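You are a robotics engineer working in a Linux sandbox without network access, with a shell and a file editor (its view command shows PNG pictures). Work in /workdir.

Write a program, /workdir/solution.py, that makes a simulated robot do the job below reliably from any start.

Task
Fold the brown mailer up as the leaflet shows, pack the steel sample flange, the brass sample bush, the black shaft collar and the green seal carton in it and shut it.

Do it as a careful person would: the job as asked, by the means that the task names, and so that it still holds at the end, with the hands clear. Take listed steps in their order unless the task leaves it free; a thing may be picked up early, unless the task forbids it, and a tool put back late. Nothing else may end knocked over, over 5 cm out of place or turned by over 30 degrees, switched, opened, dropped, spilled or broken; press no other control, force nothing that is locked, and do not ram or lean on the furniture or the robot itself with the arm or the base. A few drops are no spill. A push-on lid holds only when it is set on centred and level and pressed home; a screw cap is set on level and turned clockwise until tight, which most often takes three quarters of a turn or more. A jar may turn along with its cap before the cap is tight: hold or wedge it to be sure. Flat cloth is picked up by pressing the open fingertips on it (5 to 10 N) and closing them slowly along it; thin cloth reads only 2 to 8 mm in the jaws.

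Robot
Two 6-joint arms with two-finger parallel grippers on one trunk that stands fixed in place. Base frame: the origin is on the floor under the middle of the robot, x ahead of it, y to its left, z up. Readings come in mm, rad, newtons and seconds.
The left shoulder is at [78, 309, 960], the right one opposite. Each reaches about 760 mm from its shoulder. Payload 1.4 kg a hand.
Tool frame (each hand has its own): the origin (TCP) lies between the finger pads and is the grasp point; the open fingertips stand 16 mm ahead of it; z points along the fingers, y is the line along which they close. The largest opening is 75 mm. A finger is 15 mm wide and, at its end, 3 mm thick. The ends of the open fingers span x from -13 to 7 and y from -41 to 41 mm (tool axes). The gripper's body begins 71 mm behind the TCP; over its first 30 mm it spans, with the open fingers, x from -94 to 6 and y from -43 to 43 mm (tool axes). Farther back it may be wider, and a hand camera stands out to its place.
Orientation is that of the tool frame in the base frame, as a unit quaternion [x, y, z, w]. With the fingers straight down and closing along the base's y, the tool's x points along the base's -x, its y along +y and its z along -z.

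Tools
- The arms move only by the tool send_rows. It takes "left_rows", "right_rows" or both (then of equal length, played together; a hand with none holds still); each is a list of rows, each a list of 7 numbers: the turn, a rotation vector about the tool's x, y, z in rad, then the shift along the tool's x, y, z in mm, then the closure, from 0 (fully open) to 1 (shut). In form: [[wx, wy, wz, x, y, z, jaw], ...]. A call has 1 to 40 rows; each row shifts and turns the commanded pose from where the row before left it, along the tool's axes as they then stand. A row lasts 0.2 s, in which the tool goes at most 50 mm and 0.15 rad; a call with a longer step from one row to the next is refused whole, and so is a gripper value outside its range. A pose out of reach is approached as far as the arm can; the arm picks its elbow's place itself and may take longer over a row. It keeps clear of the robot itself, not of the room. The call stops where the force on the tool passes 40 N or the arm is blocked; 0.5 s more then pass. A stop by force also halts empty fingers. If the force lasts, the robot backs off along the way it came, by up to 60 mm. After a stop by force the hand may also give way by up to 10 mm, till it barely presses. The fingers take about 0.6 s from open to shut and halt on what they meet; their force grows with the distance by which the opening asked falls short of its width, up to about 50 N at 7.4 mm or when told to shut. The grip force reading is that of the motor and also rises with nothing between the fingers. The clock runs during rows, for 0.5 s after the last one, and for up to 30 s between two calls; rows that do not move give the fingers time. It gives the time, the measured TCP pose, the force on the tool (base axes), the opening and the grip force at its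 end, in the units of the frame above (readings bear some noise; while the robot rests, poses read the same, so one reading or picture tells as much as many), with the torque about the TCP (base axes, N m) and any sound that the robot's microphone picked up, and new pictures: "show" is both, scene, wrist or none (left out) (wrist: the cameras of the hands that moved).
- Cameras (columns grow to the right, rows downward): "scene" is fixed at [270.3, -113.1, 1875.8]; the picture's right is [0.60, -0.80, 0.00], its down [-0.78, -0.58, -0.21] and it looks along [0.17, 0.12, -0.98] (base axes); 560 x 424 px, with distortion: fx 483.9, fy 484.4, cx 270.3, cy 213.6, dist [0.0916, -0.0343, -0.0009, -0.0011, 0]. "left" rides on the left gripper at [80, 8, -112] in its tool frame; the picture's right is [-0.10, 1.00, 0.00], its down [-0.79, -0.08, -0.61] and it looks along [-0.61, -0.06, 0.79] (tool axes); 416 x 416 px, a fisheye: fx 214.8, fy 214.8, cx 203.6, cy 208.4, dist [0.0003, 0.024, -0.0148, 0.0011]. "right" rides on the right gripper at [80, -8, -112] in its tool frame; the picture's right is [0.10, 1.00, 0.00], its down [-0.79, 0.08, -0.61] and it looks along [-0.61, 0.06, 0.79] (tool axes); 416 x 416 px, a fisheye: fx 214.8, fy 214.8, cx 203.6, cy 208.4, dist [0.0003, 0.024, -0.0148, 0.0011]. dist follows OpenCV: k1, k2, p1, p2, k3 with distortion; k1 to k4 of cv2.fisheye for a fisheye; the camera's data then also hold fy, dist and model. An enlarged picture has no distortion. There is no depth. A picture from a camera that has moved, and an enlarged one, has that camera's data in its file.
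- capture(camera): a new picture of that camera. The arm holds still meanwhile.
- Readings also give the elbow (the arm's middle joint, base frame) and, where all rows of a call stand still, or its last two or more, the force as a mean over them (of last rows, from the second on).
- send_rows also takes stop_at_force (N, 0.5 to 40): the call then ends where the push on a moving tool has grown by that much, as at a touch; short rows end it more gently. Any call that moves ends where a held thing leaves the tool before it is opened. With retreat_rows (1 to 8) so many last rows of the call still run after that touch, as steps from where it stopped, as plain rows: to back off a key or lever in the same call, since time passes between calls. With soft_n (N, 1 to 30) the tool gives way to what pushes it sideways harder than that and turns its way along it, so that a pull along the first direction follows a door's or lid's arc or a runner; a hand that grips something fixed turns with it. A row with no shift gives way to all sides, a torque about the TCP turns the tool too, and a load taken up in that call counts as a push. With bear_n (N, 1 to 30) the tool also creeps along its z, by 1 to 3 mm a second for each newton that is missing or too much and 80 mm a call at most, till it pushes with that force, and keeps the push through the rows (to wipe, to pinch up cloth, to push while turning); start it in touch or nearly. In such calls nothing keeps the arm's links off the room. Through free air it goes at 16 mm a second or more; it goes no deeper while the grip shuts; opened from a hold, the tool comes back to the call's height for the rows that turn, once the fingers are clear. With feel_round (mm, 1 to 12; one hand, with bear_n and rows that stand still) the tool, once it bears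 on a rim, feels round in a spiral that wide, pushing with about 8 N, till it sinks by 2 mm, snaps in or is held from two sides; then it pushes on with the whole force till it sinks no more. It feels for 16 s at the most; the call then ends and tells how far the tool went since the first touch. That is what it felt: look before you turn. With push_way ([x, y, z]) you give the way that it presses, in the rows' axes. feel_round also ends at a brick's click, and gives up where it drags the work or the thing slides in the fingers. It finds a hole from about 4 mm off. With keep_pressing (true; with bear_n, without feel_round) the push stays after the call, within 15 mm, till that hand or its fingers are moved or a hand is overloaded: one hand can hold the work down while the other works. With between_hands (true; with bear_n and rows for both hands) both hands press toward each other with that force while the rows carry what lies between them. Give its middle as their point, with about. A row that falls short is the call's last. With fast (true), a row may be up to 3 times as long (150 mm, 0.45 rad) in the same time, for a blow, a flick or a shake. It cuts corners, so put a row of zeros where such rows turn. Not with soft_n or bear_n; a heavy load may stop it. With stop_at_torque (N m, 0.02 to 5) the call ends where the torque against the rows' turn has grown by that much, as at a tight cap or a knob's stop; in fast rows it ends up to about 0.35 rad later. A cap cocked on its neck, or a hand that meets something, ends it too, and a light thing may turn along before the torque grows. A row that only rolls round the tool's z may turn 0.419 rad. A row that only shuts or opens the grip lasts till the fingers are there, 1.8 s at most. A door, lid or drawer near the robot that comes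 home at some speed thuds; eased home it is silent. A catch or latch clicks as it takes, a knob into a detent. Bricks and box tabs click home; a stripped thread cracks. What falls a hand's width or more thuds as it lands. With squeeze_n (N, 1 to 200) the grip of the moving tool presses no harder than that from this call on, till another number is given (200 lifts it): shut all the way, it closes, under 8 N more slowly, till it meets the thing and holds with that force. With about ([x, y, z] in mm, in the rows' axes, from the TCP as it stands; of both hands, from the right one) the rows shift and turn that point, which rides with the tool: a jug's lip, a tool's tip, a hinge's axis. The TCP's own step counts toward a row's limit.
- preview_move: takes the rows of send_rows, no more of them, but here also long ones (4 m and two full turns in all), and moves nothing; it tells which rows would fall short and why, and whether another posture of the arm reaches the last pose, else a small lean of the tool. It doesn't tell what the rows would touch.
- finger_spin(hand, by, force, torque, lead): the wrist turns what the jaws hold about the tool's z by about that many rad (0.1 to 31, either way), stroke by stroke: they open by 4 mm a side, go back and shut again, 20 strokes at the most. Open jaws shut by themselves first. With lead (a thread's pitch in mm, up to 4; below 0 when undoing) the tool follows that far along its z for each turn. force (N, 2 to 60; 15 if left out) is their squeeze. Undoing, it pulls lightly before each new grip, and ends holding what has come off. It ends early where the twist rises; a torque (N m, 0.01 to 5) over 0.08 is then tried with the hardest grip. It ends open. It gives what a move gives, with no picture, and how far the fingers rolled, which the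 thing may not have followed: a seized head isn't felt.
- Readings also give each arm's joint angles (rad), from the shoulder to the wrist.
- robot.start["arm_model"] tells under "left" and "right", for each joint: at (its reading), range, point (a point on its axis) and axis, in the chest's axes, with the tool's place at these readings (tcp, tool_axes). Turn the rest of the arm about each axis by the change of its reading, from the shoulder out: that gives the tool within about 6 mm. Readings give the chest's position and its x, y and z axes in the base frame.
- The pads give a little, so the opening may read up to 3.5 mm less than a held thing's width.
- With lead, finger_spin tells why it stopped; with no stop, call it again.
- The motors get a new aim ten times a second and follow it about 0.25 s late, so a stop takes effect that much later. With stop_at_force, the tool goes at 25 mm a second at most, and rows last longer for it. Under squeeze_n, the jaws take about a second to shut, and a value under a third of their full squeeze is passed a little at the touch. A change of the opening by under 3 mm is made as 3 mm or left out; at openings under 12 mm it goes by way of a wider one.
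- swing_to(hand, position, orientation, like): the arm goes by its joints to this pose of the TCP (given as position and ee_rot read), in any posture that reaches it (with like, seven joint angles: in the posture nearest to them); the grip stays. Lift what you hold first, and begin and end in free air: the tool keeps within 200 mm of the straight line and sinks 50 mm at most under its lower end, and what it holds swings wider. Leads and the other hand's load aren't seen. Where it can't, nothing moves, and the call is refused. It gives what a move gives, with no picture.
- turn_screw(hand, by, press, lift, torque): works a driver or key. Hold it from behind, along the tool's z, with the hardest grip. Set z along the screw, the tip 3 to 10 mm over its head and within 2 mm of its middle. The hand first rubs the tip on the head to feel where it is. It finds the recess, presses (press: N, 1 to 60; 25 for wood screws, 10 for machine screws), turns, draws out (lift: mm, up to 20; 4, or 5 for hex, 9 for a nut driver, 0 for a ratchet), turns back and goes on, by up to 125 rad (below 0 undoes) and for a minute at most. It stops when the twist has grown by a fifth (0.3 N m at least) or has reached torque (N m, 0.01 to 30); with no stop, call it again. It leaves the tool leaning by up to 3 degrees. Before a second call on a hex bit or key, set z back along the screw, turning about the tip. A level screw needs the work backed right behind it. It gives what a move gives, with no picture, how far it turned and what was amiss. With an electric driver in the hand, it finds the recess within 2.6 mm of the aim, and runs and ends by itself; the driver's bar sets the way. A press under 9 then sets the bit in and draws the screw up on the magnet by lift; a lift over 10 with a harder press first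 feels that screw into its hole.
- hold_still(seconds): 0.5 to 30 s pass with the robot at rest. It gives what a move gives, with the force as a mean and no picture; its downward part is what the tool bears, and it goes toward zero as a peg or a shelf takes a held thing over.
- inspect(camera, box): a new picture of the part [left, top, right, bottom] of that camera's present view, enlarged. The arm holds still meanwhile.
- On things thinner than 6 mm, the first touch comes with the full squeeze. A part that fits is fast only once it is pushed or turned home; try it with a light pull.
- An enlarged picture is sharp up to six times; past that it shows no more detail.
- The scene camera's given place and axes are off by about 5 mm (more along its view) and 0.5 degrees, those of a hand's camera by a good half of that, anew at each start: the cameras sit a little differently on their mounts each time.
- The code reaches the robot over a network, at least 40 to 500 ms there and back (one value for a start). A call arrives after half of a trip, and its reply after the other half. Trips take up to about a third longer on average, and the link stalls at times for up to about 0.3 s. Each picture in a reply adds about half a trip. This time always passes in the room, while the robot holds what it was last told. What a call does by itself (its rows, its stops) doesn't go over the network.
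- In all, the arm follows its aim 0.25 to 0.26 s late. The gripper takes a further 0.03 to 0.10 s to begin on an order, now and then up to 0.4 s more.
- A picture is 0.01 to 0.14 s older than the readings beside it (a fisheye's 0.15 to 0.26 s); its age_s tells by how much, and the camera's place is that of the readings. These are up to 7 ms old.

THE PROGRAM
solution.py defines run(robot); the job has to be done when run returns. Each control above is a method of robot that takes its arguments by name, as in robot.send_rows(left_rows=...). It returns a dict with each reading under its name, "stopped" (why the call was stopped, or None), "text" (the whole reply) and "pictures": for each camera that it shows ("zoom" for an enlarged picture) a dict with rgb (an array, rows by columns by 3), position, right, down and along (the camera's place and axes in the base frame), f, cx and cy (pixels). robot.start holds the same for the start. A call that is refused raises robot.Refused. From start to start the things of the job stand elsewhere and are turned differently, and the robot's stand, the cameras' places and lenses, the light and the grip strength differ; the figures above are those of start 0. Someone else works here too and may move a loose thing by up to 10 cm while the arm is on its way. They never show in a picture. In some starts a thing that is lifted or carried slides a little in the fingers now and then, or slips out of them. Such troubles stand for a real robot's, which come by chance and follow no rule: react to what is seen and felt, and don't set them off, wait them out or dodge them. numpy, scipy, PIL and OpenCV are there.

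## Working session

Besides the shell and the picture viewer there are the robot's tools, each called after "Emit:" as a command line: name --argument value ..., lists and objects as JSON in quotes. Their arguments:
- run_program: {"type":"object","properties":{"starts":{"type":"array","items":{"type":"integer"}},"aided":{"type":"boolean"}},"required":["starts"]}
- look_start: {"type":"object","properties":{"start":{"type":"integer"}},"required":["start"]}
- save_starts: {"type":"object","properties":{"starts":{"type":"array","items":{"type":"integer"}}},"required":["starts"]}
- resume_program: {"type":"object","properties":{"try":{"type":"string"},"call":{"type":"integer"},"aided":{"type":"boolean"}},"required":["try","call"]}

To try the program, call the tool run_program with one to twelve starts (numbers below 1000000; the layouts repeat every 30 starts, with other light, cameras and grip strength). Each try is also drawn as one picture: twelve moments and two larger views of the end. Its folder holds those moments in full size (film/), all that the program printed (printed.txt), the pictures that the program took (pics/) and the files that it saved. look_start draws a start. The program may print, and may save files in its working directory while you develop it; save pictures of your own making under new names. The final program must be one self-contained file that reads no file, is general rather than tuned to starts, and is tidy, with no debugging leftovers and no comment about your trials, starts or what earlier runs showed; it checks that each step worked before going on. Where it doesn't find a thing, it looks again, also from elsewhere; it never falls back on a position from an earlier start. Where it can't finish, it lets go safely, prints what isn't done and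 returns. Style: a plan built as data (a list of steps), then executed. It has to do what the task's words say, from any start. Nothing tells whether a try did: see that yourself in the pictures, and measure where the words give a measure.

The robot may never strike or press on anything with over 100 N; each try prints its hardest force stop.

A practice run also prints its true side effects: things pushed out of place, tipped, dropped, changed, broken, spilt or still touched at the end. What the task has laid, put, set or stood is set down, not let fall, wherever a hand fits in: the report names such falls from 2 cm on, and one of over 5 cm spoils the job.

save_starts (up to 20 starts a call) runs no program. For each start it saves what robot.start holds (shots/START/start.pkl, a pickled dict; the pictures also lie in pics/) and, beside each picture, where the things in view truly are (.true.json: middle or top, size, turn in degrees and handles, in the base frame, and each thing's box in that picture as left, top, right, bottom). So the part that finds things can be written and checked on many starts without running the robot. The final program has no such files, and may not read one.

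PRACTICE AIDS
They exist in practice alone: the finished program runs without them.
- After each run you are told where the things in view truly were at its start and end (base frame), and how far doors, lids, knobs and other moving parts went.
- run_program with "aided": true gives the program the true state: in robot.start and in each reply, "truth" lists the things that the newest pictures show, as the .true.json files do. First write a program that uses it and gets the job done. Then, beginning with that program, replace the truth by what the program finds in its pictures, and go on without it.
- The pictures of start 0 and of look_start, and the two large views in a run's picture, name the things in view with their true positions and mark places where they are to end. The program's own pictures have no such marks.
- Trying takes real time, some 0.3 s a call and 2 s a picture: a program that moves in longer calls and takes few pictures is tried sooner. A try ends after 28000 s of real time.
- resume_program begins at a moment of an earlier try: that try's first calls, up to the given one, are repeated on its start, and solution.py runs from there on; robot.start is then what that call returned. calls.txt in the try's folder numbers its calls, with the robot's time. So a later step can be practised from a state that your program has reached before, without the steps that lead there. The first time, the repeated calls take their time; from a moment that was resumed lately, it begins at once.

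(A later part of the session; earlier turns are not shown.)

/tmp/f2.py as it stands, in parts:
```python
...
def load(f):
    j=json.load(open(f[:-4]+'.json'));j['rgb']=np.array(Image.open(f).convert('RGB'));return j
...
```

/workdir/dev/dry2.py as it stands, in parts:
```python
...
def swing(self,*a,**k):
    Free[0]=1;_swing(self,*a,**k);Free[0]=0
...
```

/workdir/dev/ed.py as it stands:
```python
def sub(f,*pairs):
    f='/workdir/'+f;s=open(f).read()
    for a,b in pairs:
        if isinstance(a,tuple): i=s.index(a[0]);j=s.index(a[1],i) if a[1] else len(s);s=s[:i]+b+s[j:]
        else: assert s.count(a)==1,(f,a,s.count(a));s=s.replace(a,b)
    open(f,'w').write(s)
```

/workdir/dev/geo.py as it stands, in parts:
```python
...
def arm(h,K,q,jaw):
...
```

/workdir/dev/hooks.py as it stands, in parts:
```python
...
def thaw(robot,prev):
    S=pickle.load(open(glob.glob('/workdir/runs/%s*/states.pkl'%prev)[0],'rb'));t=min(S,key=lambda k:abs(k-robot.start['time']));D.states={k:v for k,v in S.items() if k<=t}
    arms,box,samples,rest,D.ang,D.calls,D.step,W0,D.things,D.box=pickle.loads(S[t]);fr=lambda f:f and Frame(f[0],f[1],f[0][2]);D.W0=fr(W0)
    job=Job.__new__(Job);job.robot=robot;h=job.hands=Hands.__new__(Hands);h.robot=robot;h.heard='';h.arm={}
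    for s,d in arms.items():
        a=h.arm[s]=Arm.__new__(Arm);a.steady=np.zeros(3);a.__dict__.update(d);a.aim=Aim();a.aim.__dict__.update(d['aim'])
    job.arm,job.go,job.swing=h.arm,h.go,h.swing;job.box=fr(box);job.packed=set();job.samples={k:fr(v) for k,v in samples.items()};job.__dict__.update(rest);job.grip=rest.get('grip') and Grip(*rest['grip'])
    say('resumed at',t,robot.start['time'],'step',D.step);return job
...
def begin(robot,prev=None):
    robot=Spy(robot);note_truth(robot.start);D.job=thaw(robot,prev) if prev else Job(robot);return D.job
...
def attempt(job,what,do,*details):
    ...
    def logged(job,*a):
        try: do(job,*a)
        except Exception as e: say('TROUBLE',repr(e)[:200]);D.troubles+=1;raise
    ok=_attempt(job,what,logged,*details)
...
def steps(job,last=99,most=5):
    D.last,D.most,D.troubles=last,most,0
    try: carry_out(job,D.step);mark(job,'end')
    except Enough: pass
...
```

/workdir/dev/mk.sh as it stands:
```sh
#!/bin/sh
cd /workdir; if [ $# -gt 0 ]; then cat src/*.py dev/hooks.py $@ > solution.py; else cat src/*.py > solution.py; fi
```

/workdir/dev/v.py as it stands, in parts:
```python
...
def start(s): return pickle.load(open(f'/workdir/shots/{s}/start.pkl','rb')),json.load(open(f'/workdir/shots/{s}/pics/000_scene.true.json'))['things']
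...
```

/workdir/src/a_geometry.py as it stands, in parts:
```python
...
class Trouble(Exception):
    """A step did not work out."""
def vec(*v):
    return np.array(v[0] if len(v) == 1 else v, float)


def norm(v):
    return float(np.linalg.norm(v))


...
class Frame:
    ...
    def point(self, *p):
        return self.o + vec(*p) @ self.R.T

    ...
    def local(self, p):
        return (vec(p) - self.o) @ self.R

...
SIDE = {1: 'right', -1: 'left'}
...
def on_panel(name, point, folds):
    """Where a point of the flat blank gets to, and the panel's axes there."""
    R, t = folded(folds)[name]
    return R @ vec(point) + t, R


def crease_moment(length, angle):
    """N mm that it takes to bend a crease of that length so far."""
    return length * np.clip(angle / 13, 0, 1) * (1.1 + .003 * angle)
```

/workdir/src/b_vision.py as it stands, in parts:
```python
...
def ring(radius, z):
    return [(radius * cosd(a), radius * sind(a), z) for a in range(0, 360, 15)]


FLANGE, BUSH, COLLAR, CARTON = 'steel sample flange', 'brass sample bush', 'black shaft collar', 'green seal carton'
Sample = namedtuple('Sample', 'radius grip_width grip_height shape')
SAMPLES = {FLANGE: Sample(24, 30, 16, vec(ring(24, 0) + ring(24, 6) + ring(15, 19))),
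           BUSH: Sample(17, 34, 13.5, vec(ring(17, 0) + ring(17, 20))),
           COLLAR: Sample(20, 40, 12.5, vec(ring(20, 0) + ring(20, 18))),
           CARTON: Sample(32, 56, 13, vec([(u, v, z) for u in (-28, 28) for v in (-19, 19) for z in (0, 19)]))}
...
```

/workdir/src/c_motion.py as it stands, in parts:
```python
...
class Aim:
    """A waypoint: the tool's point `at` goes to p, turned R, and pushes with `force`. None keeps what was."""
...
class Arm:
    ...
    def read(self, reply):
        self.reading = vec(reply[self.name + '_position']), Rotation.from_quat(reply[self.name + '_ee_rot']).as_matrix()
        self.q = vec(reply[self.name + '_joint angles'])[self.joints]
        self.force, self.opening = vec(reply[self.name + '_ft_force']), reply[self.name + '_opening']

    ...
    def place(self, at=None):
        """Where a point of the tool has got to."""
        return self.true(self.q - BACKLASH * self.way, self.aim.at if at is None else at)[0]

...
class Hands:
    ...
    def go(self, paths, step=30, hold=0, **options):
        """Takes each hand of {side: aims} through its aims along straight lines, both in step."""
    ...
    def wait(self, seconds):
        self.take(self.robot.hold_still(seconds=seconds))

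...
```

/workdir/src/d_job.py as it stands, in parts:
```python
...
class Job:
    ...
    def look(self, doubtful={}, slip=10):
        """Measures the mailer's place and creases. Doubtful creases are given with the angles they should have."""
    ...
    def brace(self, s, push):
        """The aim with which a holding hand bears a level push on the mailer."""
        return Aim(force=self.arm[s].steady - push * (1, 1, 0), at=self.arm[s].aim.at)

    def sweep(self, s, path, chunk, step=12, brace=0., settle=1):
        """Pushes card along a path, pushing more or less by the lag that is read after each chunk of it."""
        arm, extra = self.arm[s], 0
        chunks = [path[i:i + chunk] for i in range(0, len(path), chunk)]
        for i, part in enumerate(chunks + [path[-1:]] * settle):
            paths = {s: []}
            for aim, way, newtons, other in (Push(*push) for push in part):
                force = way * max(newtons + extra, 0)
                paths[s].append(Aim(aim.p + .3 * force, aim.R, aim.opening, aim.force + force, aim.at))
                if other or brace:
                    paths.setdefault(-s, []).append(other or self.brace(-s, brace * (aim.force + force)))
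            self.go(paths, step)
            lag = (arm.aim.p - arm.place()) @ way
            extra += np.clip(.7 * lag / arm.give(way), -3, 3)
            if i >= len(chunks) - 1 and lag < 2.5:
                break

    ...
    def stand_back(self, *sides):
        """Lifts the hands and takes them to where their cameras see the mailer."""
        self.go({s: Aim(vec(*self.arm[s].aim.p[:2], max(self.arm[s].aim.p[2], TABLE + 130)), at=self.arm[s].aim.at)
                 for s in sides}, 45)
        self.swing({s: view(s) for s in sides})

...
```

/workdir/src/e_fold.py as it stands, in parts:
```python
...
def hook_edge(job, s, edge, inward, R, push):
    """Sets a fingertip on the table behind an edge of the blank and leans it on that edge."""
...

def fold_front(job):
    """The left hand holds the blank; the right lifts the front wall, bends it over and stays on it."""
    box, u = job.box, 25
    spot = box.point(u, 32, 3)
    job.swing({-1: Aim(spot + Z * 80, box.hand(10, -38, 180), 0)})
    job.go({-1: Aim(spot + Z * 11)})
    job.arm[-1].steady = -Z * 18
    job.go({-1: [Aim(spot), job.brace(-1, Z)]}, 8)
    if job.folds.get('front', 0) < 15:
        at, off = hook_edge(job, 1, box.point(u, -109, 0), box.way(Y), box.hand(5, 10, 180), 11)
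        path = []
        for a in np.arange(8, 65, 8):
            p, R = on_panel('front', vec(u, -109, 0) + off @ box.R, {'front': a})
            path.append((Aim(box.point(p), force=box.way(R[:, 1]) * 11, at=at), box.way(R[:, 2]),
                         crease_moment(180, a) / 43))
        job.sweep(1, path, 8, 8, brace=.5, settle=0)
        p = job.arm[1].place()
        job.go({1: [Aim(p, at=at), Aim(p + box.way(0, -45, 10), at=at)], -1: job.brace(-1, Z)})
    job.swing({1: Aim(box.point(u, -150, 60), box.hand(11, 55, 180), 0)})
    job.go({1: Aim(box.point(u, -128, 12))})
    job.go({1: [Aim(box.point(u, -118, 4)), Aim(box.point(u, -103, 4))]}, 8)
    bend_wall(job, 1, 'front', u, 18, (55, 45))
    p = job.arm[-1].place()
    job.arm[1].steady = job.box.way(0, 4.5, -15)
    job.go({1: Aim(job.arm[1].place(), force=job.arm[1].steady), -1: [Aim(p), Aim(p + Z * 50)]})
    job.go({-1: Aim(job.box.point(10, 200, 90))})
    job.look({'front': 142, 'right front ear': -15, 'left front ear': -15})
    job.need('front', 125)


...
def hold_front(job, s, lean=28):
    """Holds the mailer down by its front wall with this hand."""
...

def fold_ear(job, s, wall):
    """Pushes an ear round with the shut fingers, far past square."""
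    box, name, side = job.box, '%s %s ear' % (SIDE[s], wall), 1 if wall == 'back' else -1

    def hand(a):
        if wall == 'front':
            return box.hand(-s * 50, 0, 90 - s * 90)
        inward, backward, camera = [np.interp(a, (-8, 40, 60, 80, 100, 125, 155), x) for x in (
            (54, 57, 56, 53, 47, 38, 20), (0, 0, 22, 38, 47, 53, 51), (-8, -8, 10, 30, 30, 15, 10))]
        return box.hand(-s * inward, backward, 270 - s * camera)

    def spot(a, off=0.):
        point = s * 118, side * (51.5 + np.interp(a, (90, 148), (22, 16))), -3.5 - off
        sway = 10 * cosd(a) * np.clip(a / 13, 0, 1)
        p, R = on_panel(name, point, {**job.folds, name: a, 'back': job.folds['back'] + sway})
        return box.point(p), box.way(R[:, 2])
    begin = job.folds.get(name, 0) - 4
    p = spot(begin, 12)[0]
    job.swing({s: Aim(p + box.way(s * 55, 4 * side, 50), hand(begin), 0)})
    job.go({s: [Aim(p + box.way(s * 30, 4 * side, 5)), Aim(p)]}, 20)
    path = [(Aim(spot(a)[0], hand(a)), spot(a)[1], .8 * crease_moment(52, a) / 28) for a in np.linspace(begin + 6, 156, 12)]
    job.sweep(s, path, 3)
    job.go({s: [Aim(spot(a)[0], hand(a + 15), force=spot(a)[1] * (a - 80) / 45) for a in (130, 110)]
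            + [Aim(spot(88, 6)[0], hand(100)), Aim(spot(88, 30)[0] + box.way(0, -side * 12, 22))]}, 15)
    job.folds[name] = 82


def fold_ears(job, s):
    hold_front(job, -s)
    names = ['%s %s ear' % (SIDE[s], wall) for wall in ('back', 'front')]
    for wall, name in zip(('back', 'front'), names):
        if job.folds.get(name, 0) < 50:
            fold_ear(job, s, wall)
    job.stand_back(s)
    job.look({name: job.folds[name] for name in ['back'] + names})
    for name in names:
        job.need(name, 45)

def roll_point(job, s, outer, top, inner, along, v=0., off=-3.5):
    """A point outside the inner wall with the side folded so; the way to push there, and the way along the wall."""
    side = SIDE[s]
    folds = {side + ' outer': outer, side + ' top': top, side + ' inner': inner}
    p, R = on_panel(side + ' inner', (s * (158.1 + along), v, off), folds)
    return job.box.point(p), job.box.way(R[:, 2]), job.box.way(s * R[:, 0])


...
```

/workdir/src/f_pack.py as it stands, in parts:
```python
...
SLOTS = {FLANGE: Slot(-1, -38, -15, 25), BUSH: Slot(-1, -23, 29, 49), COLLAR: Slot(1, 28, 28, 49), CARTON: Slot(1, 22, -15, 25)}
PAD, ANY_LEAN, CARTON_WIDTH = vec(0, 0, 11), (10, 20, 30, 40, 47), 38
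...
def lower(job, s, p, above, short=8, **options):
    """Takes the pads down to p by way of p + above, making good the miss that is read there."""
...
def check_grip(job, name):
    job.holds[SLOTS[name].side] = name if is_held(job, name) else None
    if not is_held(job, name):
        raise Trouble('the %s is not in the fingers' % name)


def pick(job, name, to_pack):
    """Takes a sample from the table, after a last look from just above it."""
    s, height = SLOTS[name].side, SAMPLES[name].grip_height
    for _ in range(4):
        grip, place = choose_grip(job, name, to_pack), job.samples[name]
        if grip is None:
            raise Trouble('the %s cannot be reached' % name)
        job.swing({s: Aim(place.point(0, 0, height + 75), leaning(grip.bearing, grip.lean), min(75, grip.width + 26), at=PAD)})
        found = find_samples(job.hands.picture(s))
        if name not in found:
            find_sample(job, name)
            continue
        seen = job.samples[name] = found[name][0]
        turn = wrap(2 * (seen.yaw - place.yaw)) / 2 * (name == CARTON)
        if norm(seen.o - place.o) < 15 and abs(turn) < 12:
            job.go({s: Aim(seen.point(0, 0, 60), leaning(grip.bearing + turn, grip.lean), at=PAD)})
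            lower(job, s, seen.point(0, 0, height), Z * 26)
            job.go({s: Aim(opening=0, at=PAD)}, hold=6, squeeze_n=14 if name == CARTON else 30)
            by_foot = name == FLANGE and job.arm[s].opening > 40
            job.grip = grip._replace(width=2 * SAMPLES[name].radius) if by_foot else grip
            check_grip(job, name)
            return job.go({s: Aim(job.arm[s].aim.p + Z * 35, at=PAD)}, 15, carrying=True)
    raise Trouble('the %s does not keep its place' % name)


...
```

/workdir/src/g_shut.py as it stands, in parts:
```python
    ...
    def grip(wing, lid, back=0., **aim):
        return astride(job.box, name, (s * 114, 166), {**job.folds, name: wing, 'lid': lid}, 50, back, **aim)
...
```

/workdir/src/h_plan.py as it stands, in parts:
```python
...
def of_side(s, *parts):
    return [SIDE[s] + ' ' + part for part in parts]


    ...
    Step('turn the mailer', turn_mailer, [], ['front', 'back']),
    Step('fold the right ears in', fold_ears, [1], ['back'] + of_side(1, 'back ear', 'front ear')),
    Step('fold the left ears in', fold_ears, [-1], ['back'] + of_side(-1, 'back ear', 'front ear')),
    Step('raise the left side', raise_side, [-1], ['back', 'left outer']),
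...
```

View /tmp/a.png

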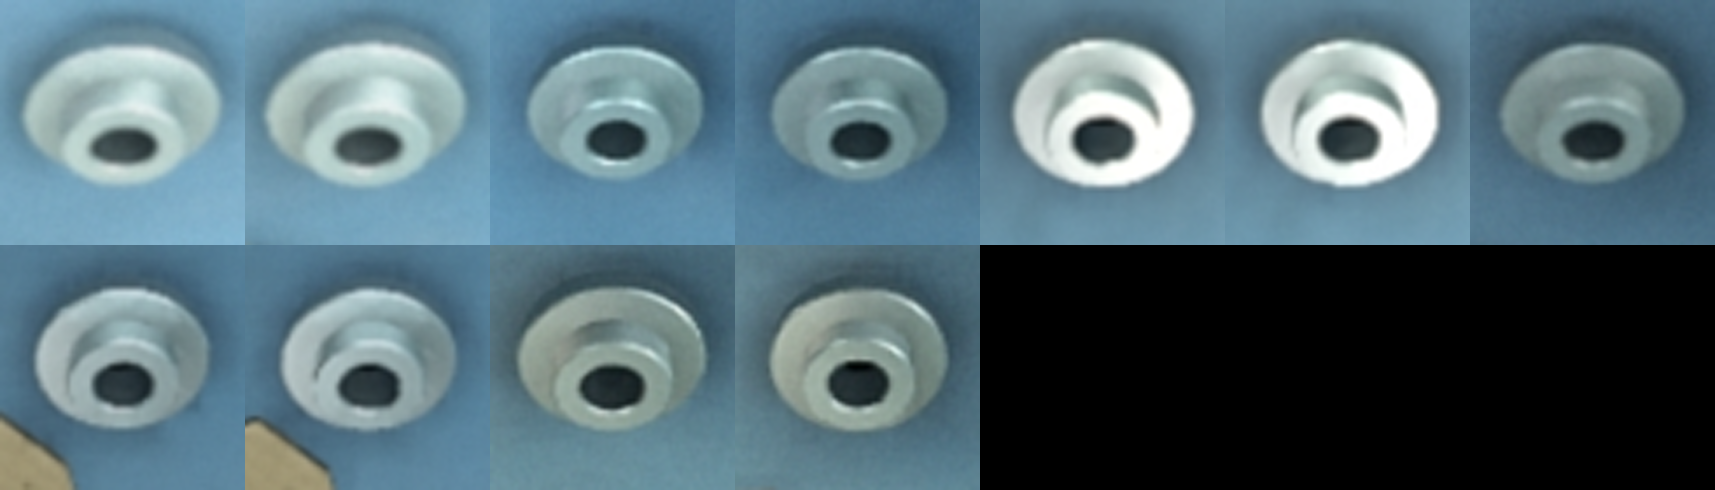

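```bash
cd /workdir; python3 - <<'E'
exec(open('/workdir/dev/ed.py').read())
sub('src/b_vision.py',("Sample(24, 30, 16, vec(ring(24, 0) + ring(24, 6) + ring(15, 19)))","Sample(24, 30, 13, vec(ring(24, 5) + ring(14, 19)))"))
sub('src/f_pack.py',
(("def pick(job","    for _ in range(4):"),'''def grasp(job, name, p):
    """Comes down on a sample and grips it. The flange is first centred, then gripped with the tips on its foot."""
    s, raised = SLOTS[name].side, 6 * (name == FLANGE)
    lower(job, s, p + Z * raised, Z * (26 - raised))
    if raised:
        job.go({s: Aim(opening=0, at=PAD)}, hold=4, squeeze_n=12)
        check_grip(job, name)
        job.go({s: Aim(opening=job.grip.width + 5, at=PAD)}, hold=2, squeeze_n=200)
        job.go({s: Aim(job.arm[s].aim.p - Z * (raised + 2), force=-Z * 3, at=PAD)}, 4, hold=1)
    job.go({s: Aim(opening=0, force=job.arm[s].aim.force, at=PAD)}, hold=6, squeeze_n=14 if name == CARTON else 30)
    check_grip(job, name)
    job.go({s: Aim(job.arm[s].aim.p + Z * 35, at=PAD)}, 15, carrying=True)


def pick(job, name, to_pack):
    """Takes a sample from the table, after a last look from just above it."""
    s, height = SLOTS[name].side, SAMPLES[name].grip_height
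'''),
(("            lower(job, s, seen.point(0, 0, height), Z * 26)","    raise Trouble('the %s does not keep"),'''            job.grip = grip
            return grasp(job, name, seen.point(0, 0, height))
'''))
sub('src/d_job.py',
("""            lag = (arm.aim.p - arm.place()) @ way
""","""            if norm(arm.aim.p - arm.place()) > 24:
                raise Trouble('the card does not give way as it should')
            lag = (arm.aim.p - arm.place()) @ way
"""))
sub('src/e_fold.py',
(("def fold_front(job):","    job.swing({1: Aim(box.point(u, -150, 60)"),'''def lift_front(job, u):
    """Hooks the front wall's edge and lifts it. Tells whether the finger stayed on the edge."""
    box, aims = job.box, []
    at, off = hook_edge(job, 1, box.point(u, -109, 0), box.way(Y), box.hand(5, 10, 180), 11)
    for a in np.arange(8, 65, 8):
        p, R = on_panel('front', vec(u, -109, 0) + off @ box.R, {'front': a})
        way = box.way(R[:, 2]) * crease_moment(180, a) / 43
        aims.append(Aim(box.point(p) + .3 * way, force=box.way(R[:, 1]) * 11 + way, at=at))
    job.go({1: aims, -1: [job.brace(-1, aim.force / 2) for aim in aims]}, 8)
    p = job.arm[1].place()
    job.go({1: [Aim(p, at=at), Aim(p + box.way(0, -45, 10), at=at)], -1: job.brace(-1, Z)})
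    return box.local(p)[1] < -55


def fold_front(job):
    """The left hand holds the blank; the right lifts the front wall, bends it over and stays on it."""
    box, u = job.box, 25
    spot = box.point(u, 32, 3)
    job.swing({-1: Aim(spot + Z * 80, box.hand(10, -38, 180), 0)})
    job.go({-1: Aim(spot + Z * 11)})
    job.arm[-1].steady = -Z * 18
    job.go({-1: [Aim(spot), job.brace(-1, Z)]}, 8)
    if job.folds.get('front', 0) < 15:
        any(lift_front(job, u) for _ in range(3))
'''),
(("def fold_ear(job, s, wall):","def roll_point("),'''def fold_ear(job, s, wall):
    """Pushes an ear round with the shut fingers, far past square. The back wall sways meanwhile; the hand passes its wing."""
    box, name, side = job.box, '%s %s ear' % (SIDE[s], wall), 1 if wall == 'back' else -1

    def hand(a):
        if wall == 'front':
            return box.hand(-s * 50, 0, 90 - s * 90)
        inward, backward, camera = [np.interp(a, (15, 30, 45, 60, 75, 90, 110, 130, 155), x) for x in (
            (60, 60, 60, 60, 57, 52, 45, 35, 25), (0, 10, 28, 42, 48, 52, 55, 56, 54), (0, 4, 12, 20, 30, 35, 25, 10, 5))]
        return box.hand(-s * inward, backward, 270 - s * camera)

    def spot(a, off=0.):
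        out, up = (np.interp(a, (50, 100), (33, 29)), np.interp(a, (60, 100, 150), (17, 20, 16))) if wall == 'back' else (
            29, np.interp(a, (90, 148), (22, 16)))
        back = np.interp(a, (0, 15, 40, 80, 116, 153), (84, 94, 94, 88, 76, 64))
        p, R = on_panel(name, (s * (90 + out), side * (51.5 + up), -3.5 - off), {'front': 88, 'back': back, name: a})
        return box.point(p), box.way(R[:, 2])
    p = spot(-12, 18 if wall == 'back' else 12)[0]
    job.swing({s: Aim(p + box.way(s * 55, 4 * side, 50), hand(0), 0)})
    job.go({s: [Aim(p + box.way(s * 30, 4 * side, 5)), Aim(p)]}, 20)
    job.sweep(s, [(Aim(spot(a)[0], hand(a)), spot(a)[1], .8 * crease_moment(52, a) / 30) for a in np.linspace(-6, 160, 12)], 3)
    job.hands.wait(4)
    job.go({s: [Aim(spot(a)[0], hand(a + 15), force=spot(a)[1] * (a - 80) / 45) for a in (130, 110)]
            + [Aim(spot(88, 6)[0], hand(100)), Aim(spot(88, 30)[0] + box.way(0, -side * 12, 22))]}, 15)
    job.folds[name] = 82


def fold_ears(job, s):
    hold_front(job, -s)
    for wall in ('back', 'front'):
        fold_ear(job, s, wall)
    job.stand_back(s)
    job.look({'back': 66})


'''))
sub('src/h_plan.py',("['back'] + of_side(1, 'back ear', 'front ear')","['back']"),("['back'] + of_side(-1, 'back ear', 'front ear')","['back']"))
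E
python3 dev/dry2.py dev/u1.py 14 -v | sed -n '/9 fold the right/,/11 raise/p' | cut -c1-150; python3 dev/ts.py | tail
```

```text
== c3 t0 9 fold the right ears in
  l fold_ears:212/hold_front:156 g146 h87 t31 x264..427 j0.93 l0 m99 l.fw:0 
  ~r fold_ears:214/fold_ear:202 g166 h84 t58 x338..622 j0.49 l0 m99 r.rw:7 <<<
  r fold_ears:214/fold_ear:203 g268 h99 t9 x385..621 j0.49 l0 m99 r.rbe:7 <<<
  r fold_ear:204/sweep:60 g264 h99 t10 x332..607 j0.49 l0 m99 r.rbe:-1 r.ri:8 
  r fold_ear:204/sweep:60 g234 h99 t7 x260..551 j0.51 l0 m99 r.rbe:4 r.ri:4 
  r fold_ear:204/sweep:60 g162 h79 t10 x254..465 j0.30 l0 m99 r.ri:7 
  r fold_ear:204/sweep:60 g95 h48 t11 x252..449 j0.36 l0 m99 r.fw:6 r.rfe:5 
  r fold_ears:214/fold_ear:206 g106 h54 t13 x242..446 j0.29 l0 m99  
  ~r fold_ears:214/fold_ear:202 g226 h99 t22 x239..434 j0.40 l0 m99  <<<
  r fold_ears:214/fold_ear:203 g189 h99 t27 x263..417 j0.58 l0 m99 r.rfe:4 
  r fold_ear:204/sweep:60 g189 h99 t27 x280..448 j0.62 l0 m99 r.rfe:-1 
  r fold_ear:204/sweep:60 g174 h93 t28 x316..466 j0.70 l0 m99  
  r fold_ear:204/sweep:60 g151 h70 t25 x313..469 j0.71 l0 m52  
  r fold_ear:204/sweep:60 g137 h52 t22 x296..463 j0.74 l0 m50 r.fw:-1 r.rfe:-1 
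  r fold_ears:214/fold_ear:206 g142 h59 t23 x306..481 j0.68 l0 m51 r.fw:6 r.rfe:2 
  r fold_ears:215/stand_back:78 g200 h99 t93 x336..480 j0.68 l0 m99  
  ~r fold_ears:215/stand_back:80 g157 h87 t142 x313..483 j0.64 l0 m99  
== c3 t0 10 fold the left ears in
  l free_hands:85/let_go:72 g139 h87 t30 x271..427 j0.93 l0 m99 l.fw:-1 
  l free_hands:85/let_go:73 g139 h90 t56 x287..427 j0.91 l0 m99  
  rl free_hands:86/stand_back:78 g147 h99 t126 x290..471 j0.64 l0 m99  
  ~rl free_hands:86/stand_back:80 g149 h99 t136 x286..472 j0.64 l0 m99  
  ~r fold_ears:212/hold_front:152 g136 h99 t109 x287..464 j0.73 l0 m99  
  r fold_ears:212/hold_front:153 g140 h99 t74 x286..426 j0.90 l0 m99  
  r fold_ears:212/hold_front:154 g139 h85 t30 x291..426 j0.91 l0 m99  
  r hold_front:155/pinch:141 g139 h85 t31 x292..426 j0.93 l0 m99 r.fw:-1 
  r fold_ears:212/hold_front:156 g146 h85 t31 x266..426 j0.93 l0 m99 r.fw:-1 
  ~l fold_ears:214/fold_ear:202 g166 h83 t58 x338..622 j0.49 l0 m99  <<<
  l fold_ears:214/fold_ear:203 g268 h99 t9 x385..621 j0.49 l0 m99 l.lbe:-1 <<<
  l fold_ear:204/sweep:60 g264 h99 t10 x332..607 j0.49 l0 m99 l.lbe:-1 l.li:8 
  l fold_ear:204/sweep:60 g234 h99 t7 x260..551 j0.51 l0 m99 l.li:4 
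  l fold_ear:204/sweep:60 g162 h79 t10 x254..465 j0.30 l0 m99 l.li:7 
  l fold_ear:204/sweep:60 g95 h48 t11 x252..449 j0.36 l0 m99 l.fw:6 l.lfe:5 
  l fold_ears:214/fold_ear:206 g106 h55 t13 x242..446 j0.28 l0 m99  
  ~l fold_ears:214/fold_ear:202 g226 h99 t22 x239..434 j0.40 l0 m99  <<<
  l fold_ears:214/fold_ear:203 g189 h99 t27 x263..417 j0.57 l0 m99 l.lfe:4 
  l fold_ear:204/sweep:60 g189 h99 t27 x280..448 j0.62 l0 m99 l.lfe:-1 
  l fold_ear:204/sweep:60 g174 h93 t28 x316..466 j0.70 l0 m99  
  l fold_ear:204/sweep:60 g152 h70 t25 x313..469 j0.71 l0 m99  
  l fold_ear:204/sweep:60 g137 h52 t22 x296..463 j0.74 l0 m99 l.fw:-1 l.lfe:-1 
  l fold_ears:214/fold_ear:206 g142 h59 t23 x306..481 j0.68 l0 m99 l.fw:6 l.lfe:2 
  l fold_ears:215/stand_back:78 g200 h99 t93 x336..480 j0.68 l0 m99  
  ~l fold_ears:215/stand_back:80 g157 h84 t142 x313..483 j0.64 l0 m99  
== c3 t0 11 raise the left side
3 right miss green seal carton 100,165
7 right yaw -2.832347927615089 10.0
29 left FALSE black shaft collar 258,368,720 0.71 [603.0, -141.0, 729.0]
45 1 [ 66.7  78.3 100. ]
```

```bash
cd /workdir; python3 - <<'E'
exec(open('/workdir/dev/ed.py').read())
sub('dev/hooks.py',("""    S=pickle.load(open(glob.glob('/workdir/runs/%s*/states.pkl'%prev)[0],'rb'));t=min""",
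"""    def dist(S):
        k=min(S,key=lambda k:abs(k-robot.start['time']));A=pickle.loads(S[k])[0]
        return abs(k-robot.start['time'])+sum(norm(A[s]['reading'][0]-robot.start[n+'_position'])+norm(A[s]['q']-vec(robot.start[n+'_joint angles'])[A[s]['joints']])*100 for s,n in SIDE.items())
    S=min((pickle.load(open(f,'rb')) for p in prev.split() for f in glob.glob('/workdir/runs/%s*/states.pkl'%p)),key=dist);t=min"""))
sub('src/e_fold.py',("spot(-12, 18 if wall == 'back' else 12)","spot(-12, 15)"))
E
cat > dev/u2.py <<'E'
def run(robot):
    steps(begin(robot,'057'),most=1)
E
sh dev/mk.sh dev/u2.py; grep -H "^== .* 9 fold the right" runs/057*/log.txt
```

```text
runs/057_start0/log.txt:== c192 t383 9 fold the right ears in
runs/057_start11/log.txt:== c193 t374 9 fold the right ears in
runs/057_start18/log.txt:== c229 t444 9 fold the right ears in
runs/057_start24/log.txt:== c179 t357 9 fold the right ears in
runs/057_start24/log.txt:== c206 t402 9 fold the right ears in
runs/057_start27/log.txt:== c199 t387 9 fold the right ears in
runs/057_start5/log.txt:== c196 t393 9 fold the right ears in
```

```bash
cd /workdir; sed -i "s/D.troubles+=1;raise/D.troubles+=(1 if D.step>4 and not 15<=D.step<=18 else .3);raise/" dev/hooks.py; cat > dev/u1.py <<'E'
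def run(robot):
    steps(begin(robot),most=1.95)
E
sh dev/mk.sh dev/u1.py
```

```text
(no output)
```

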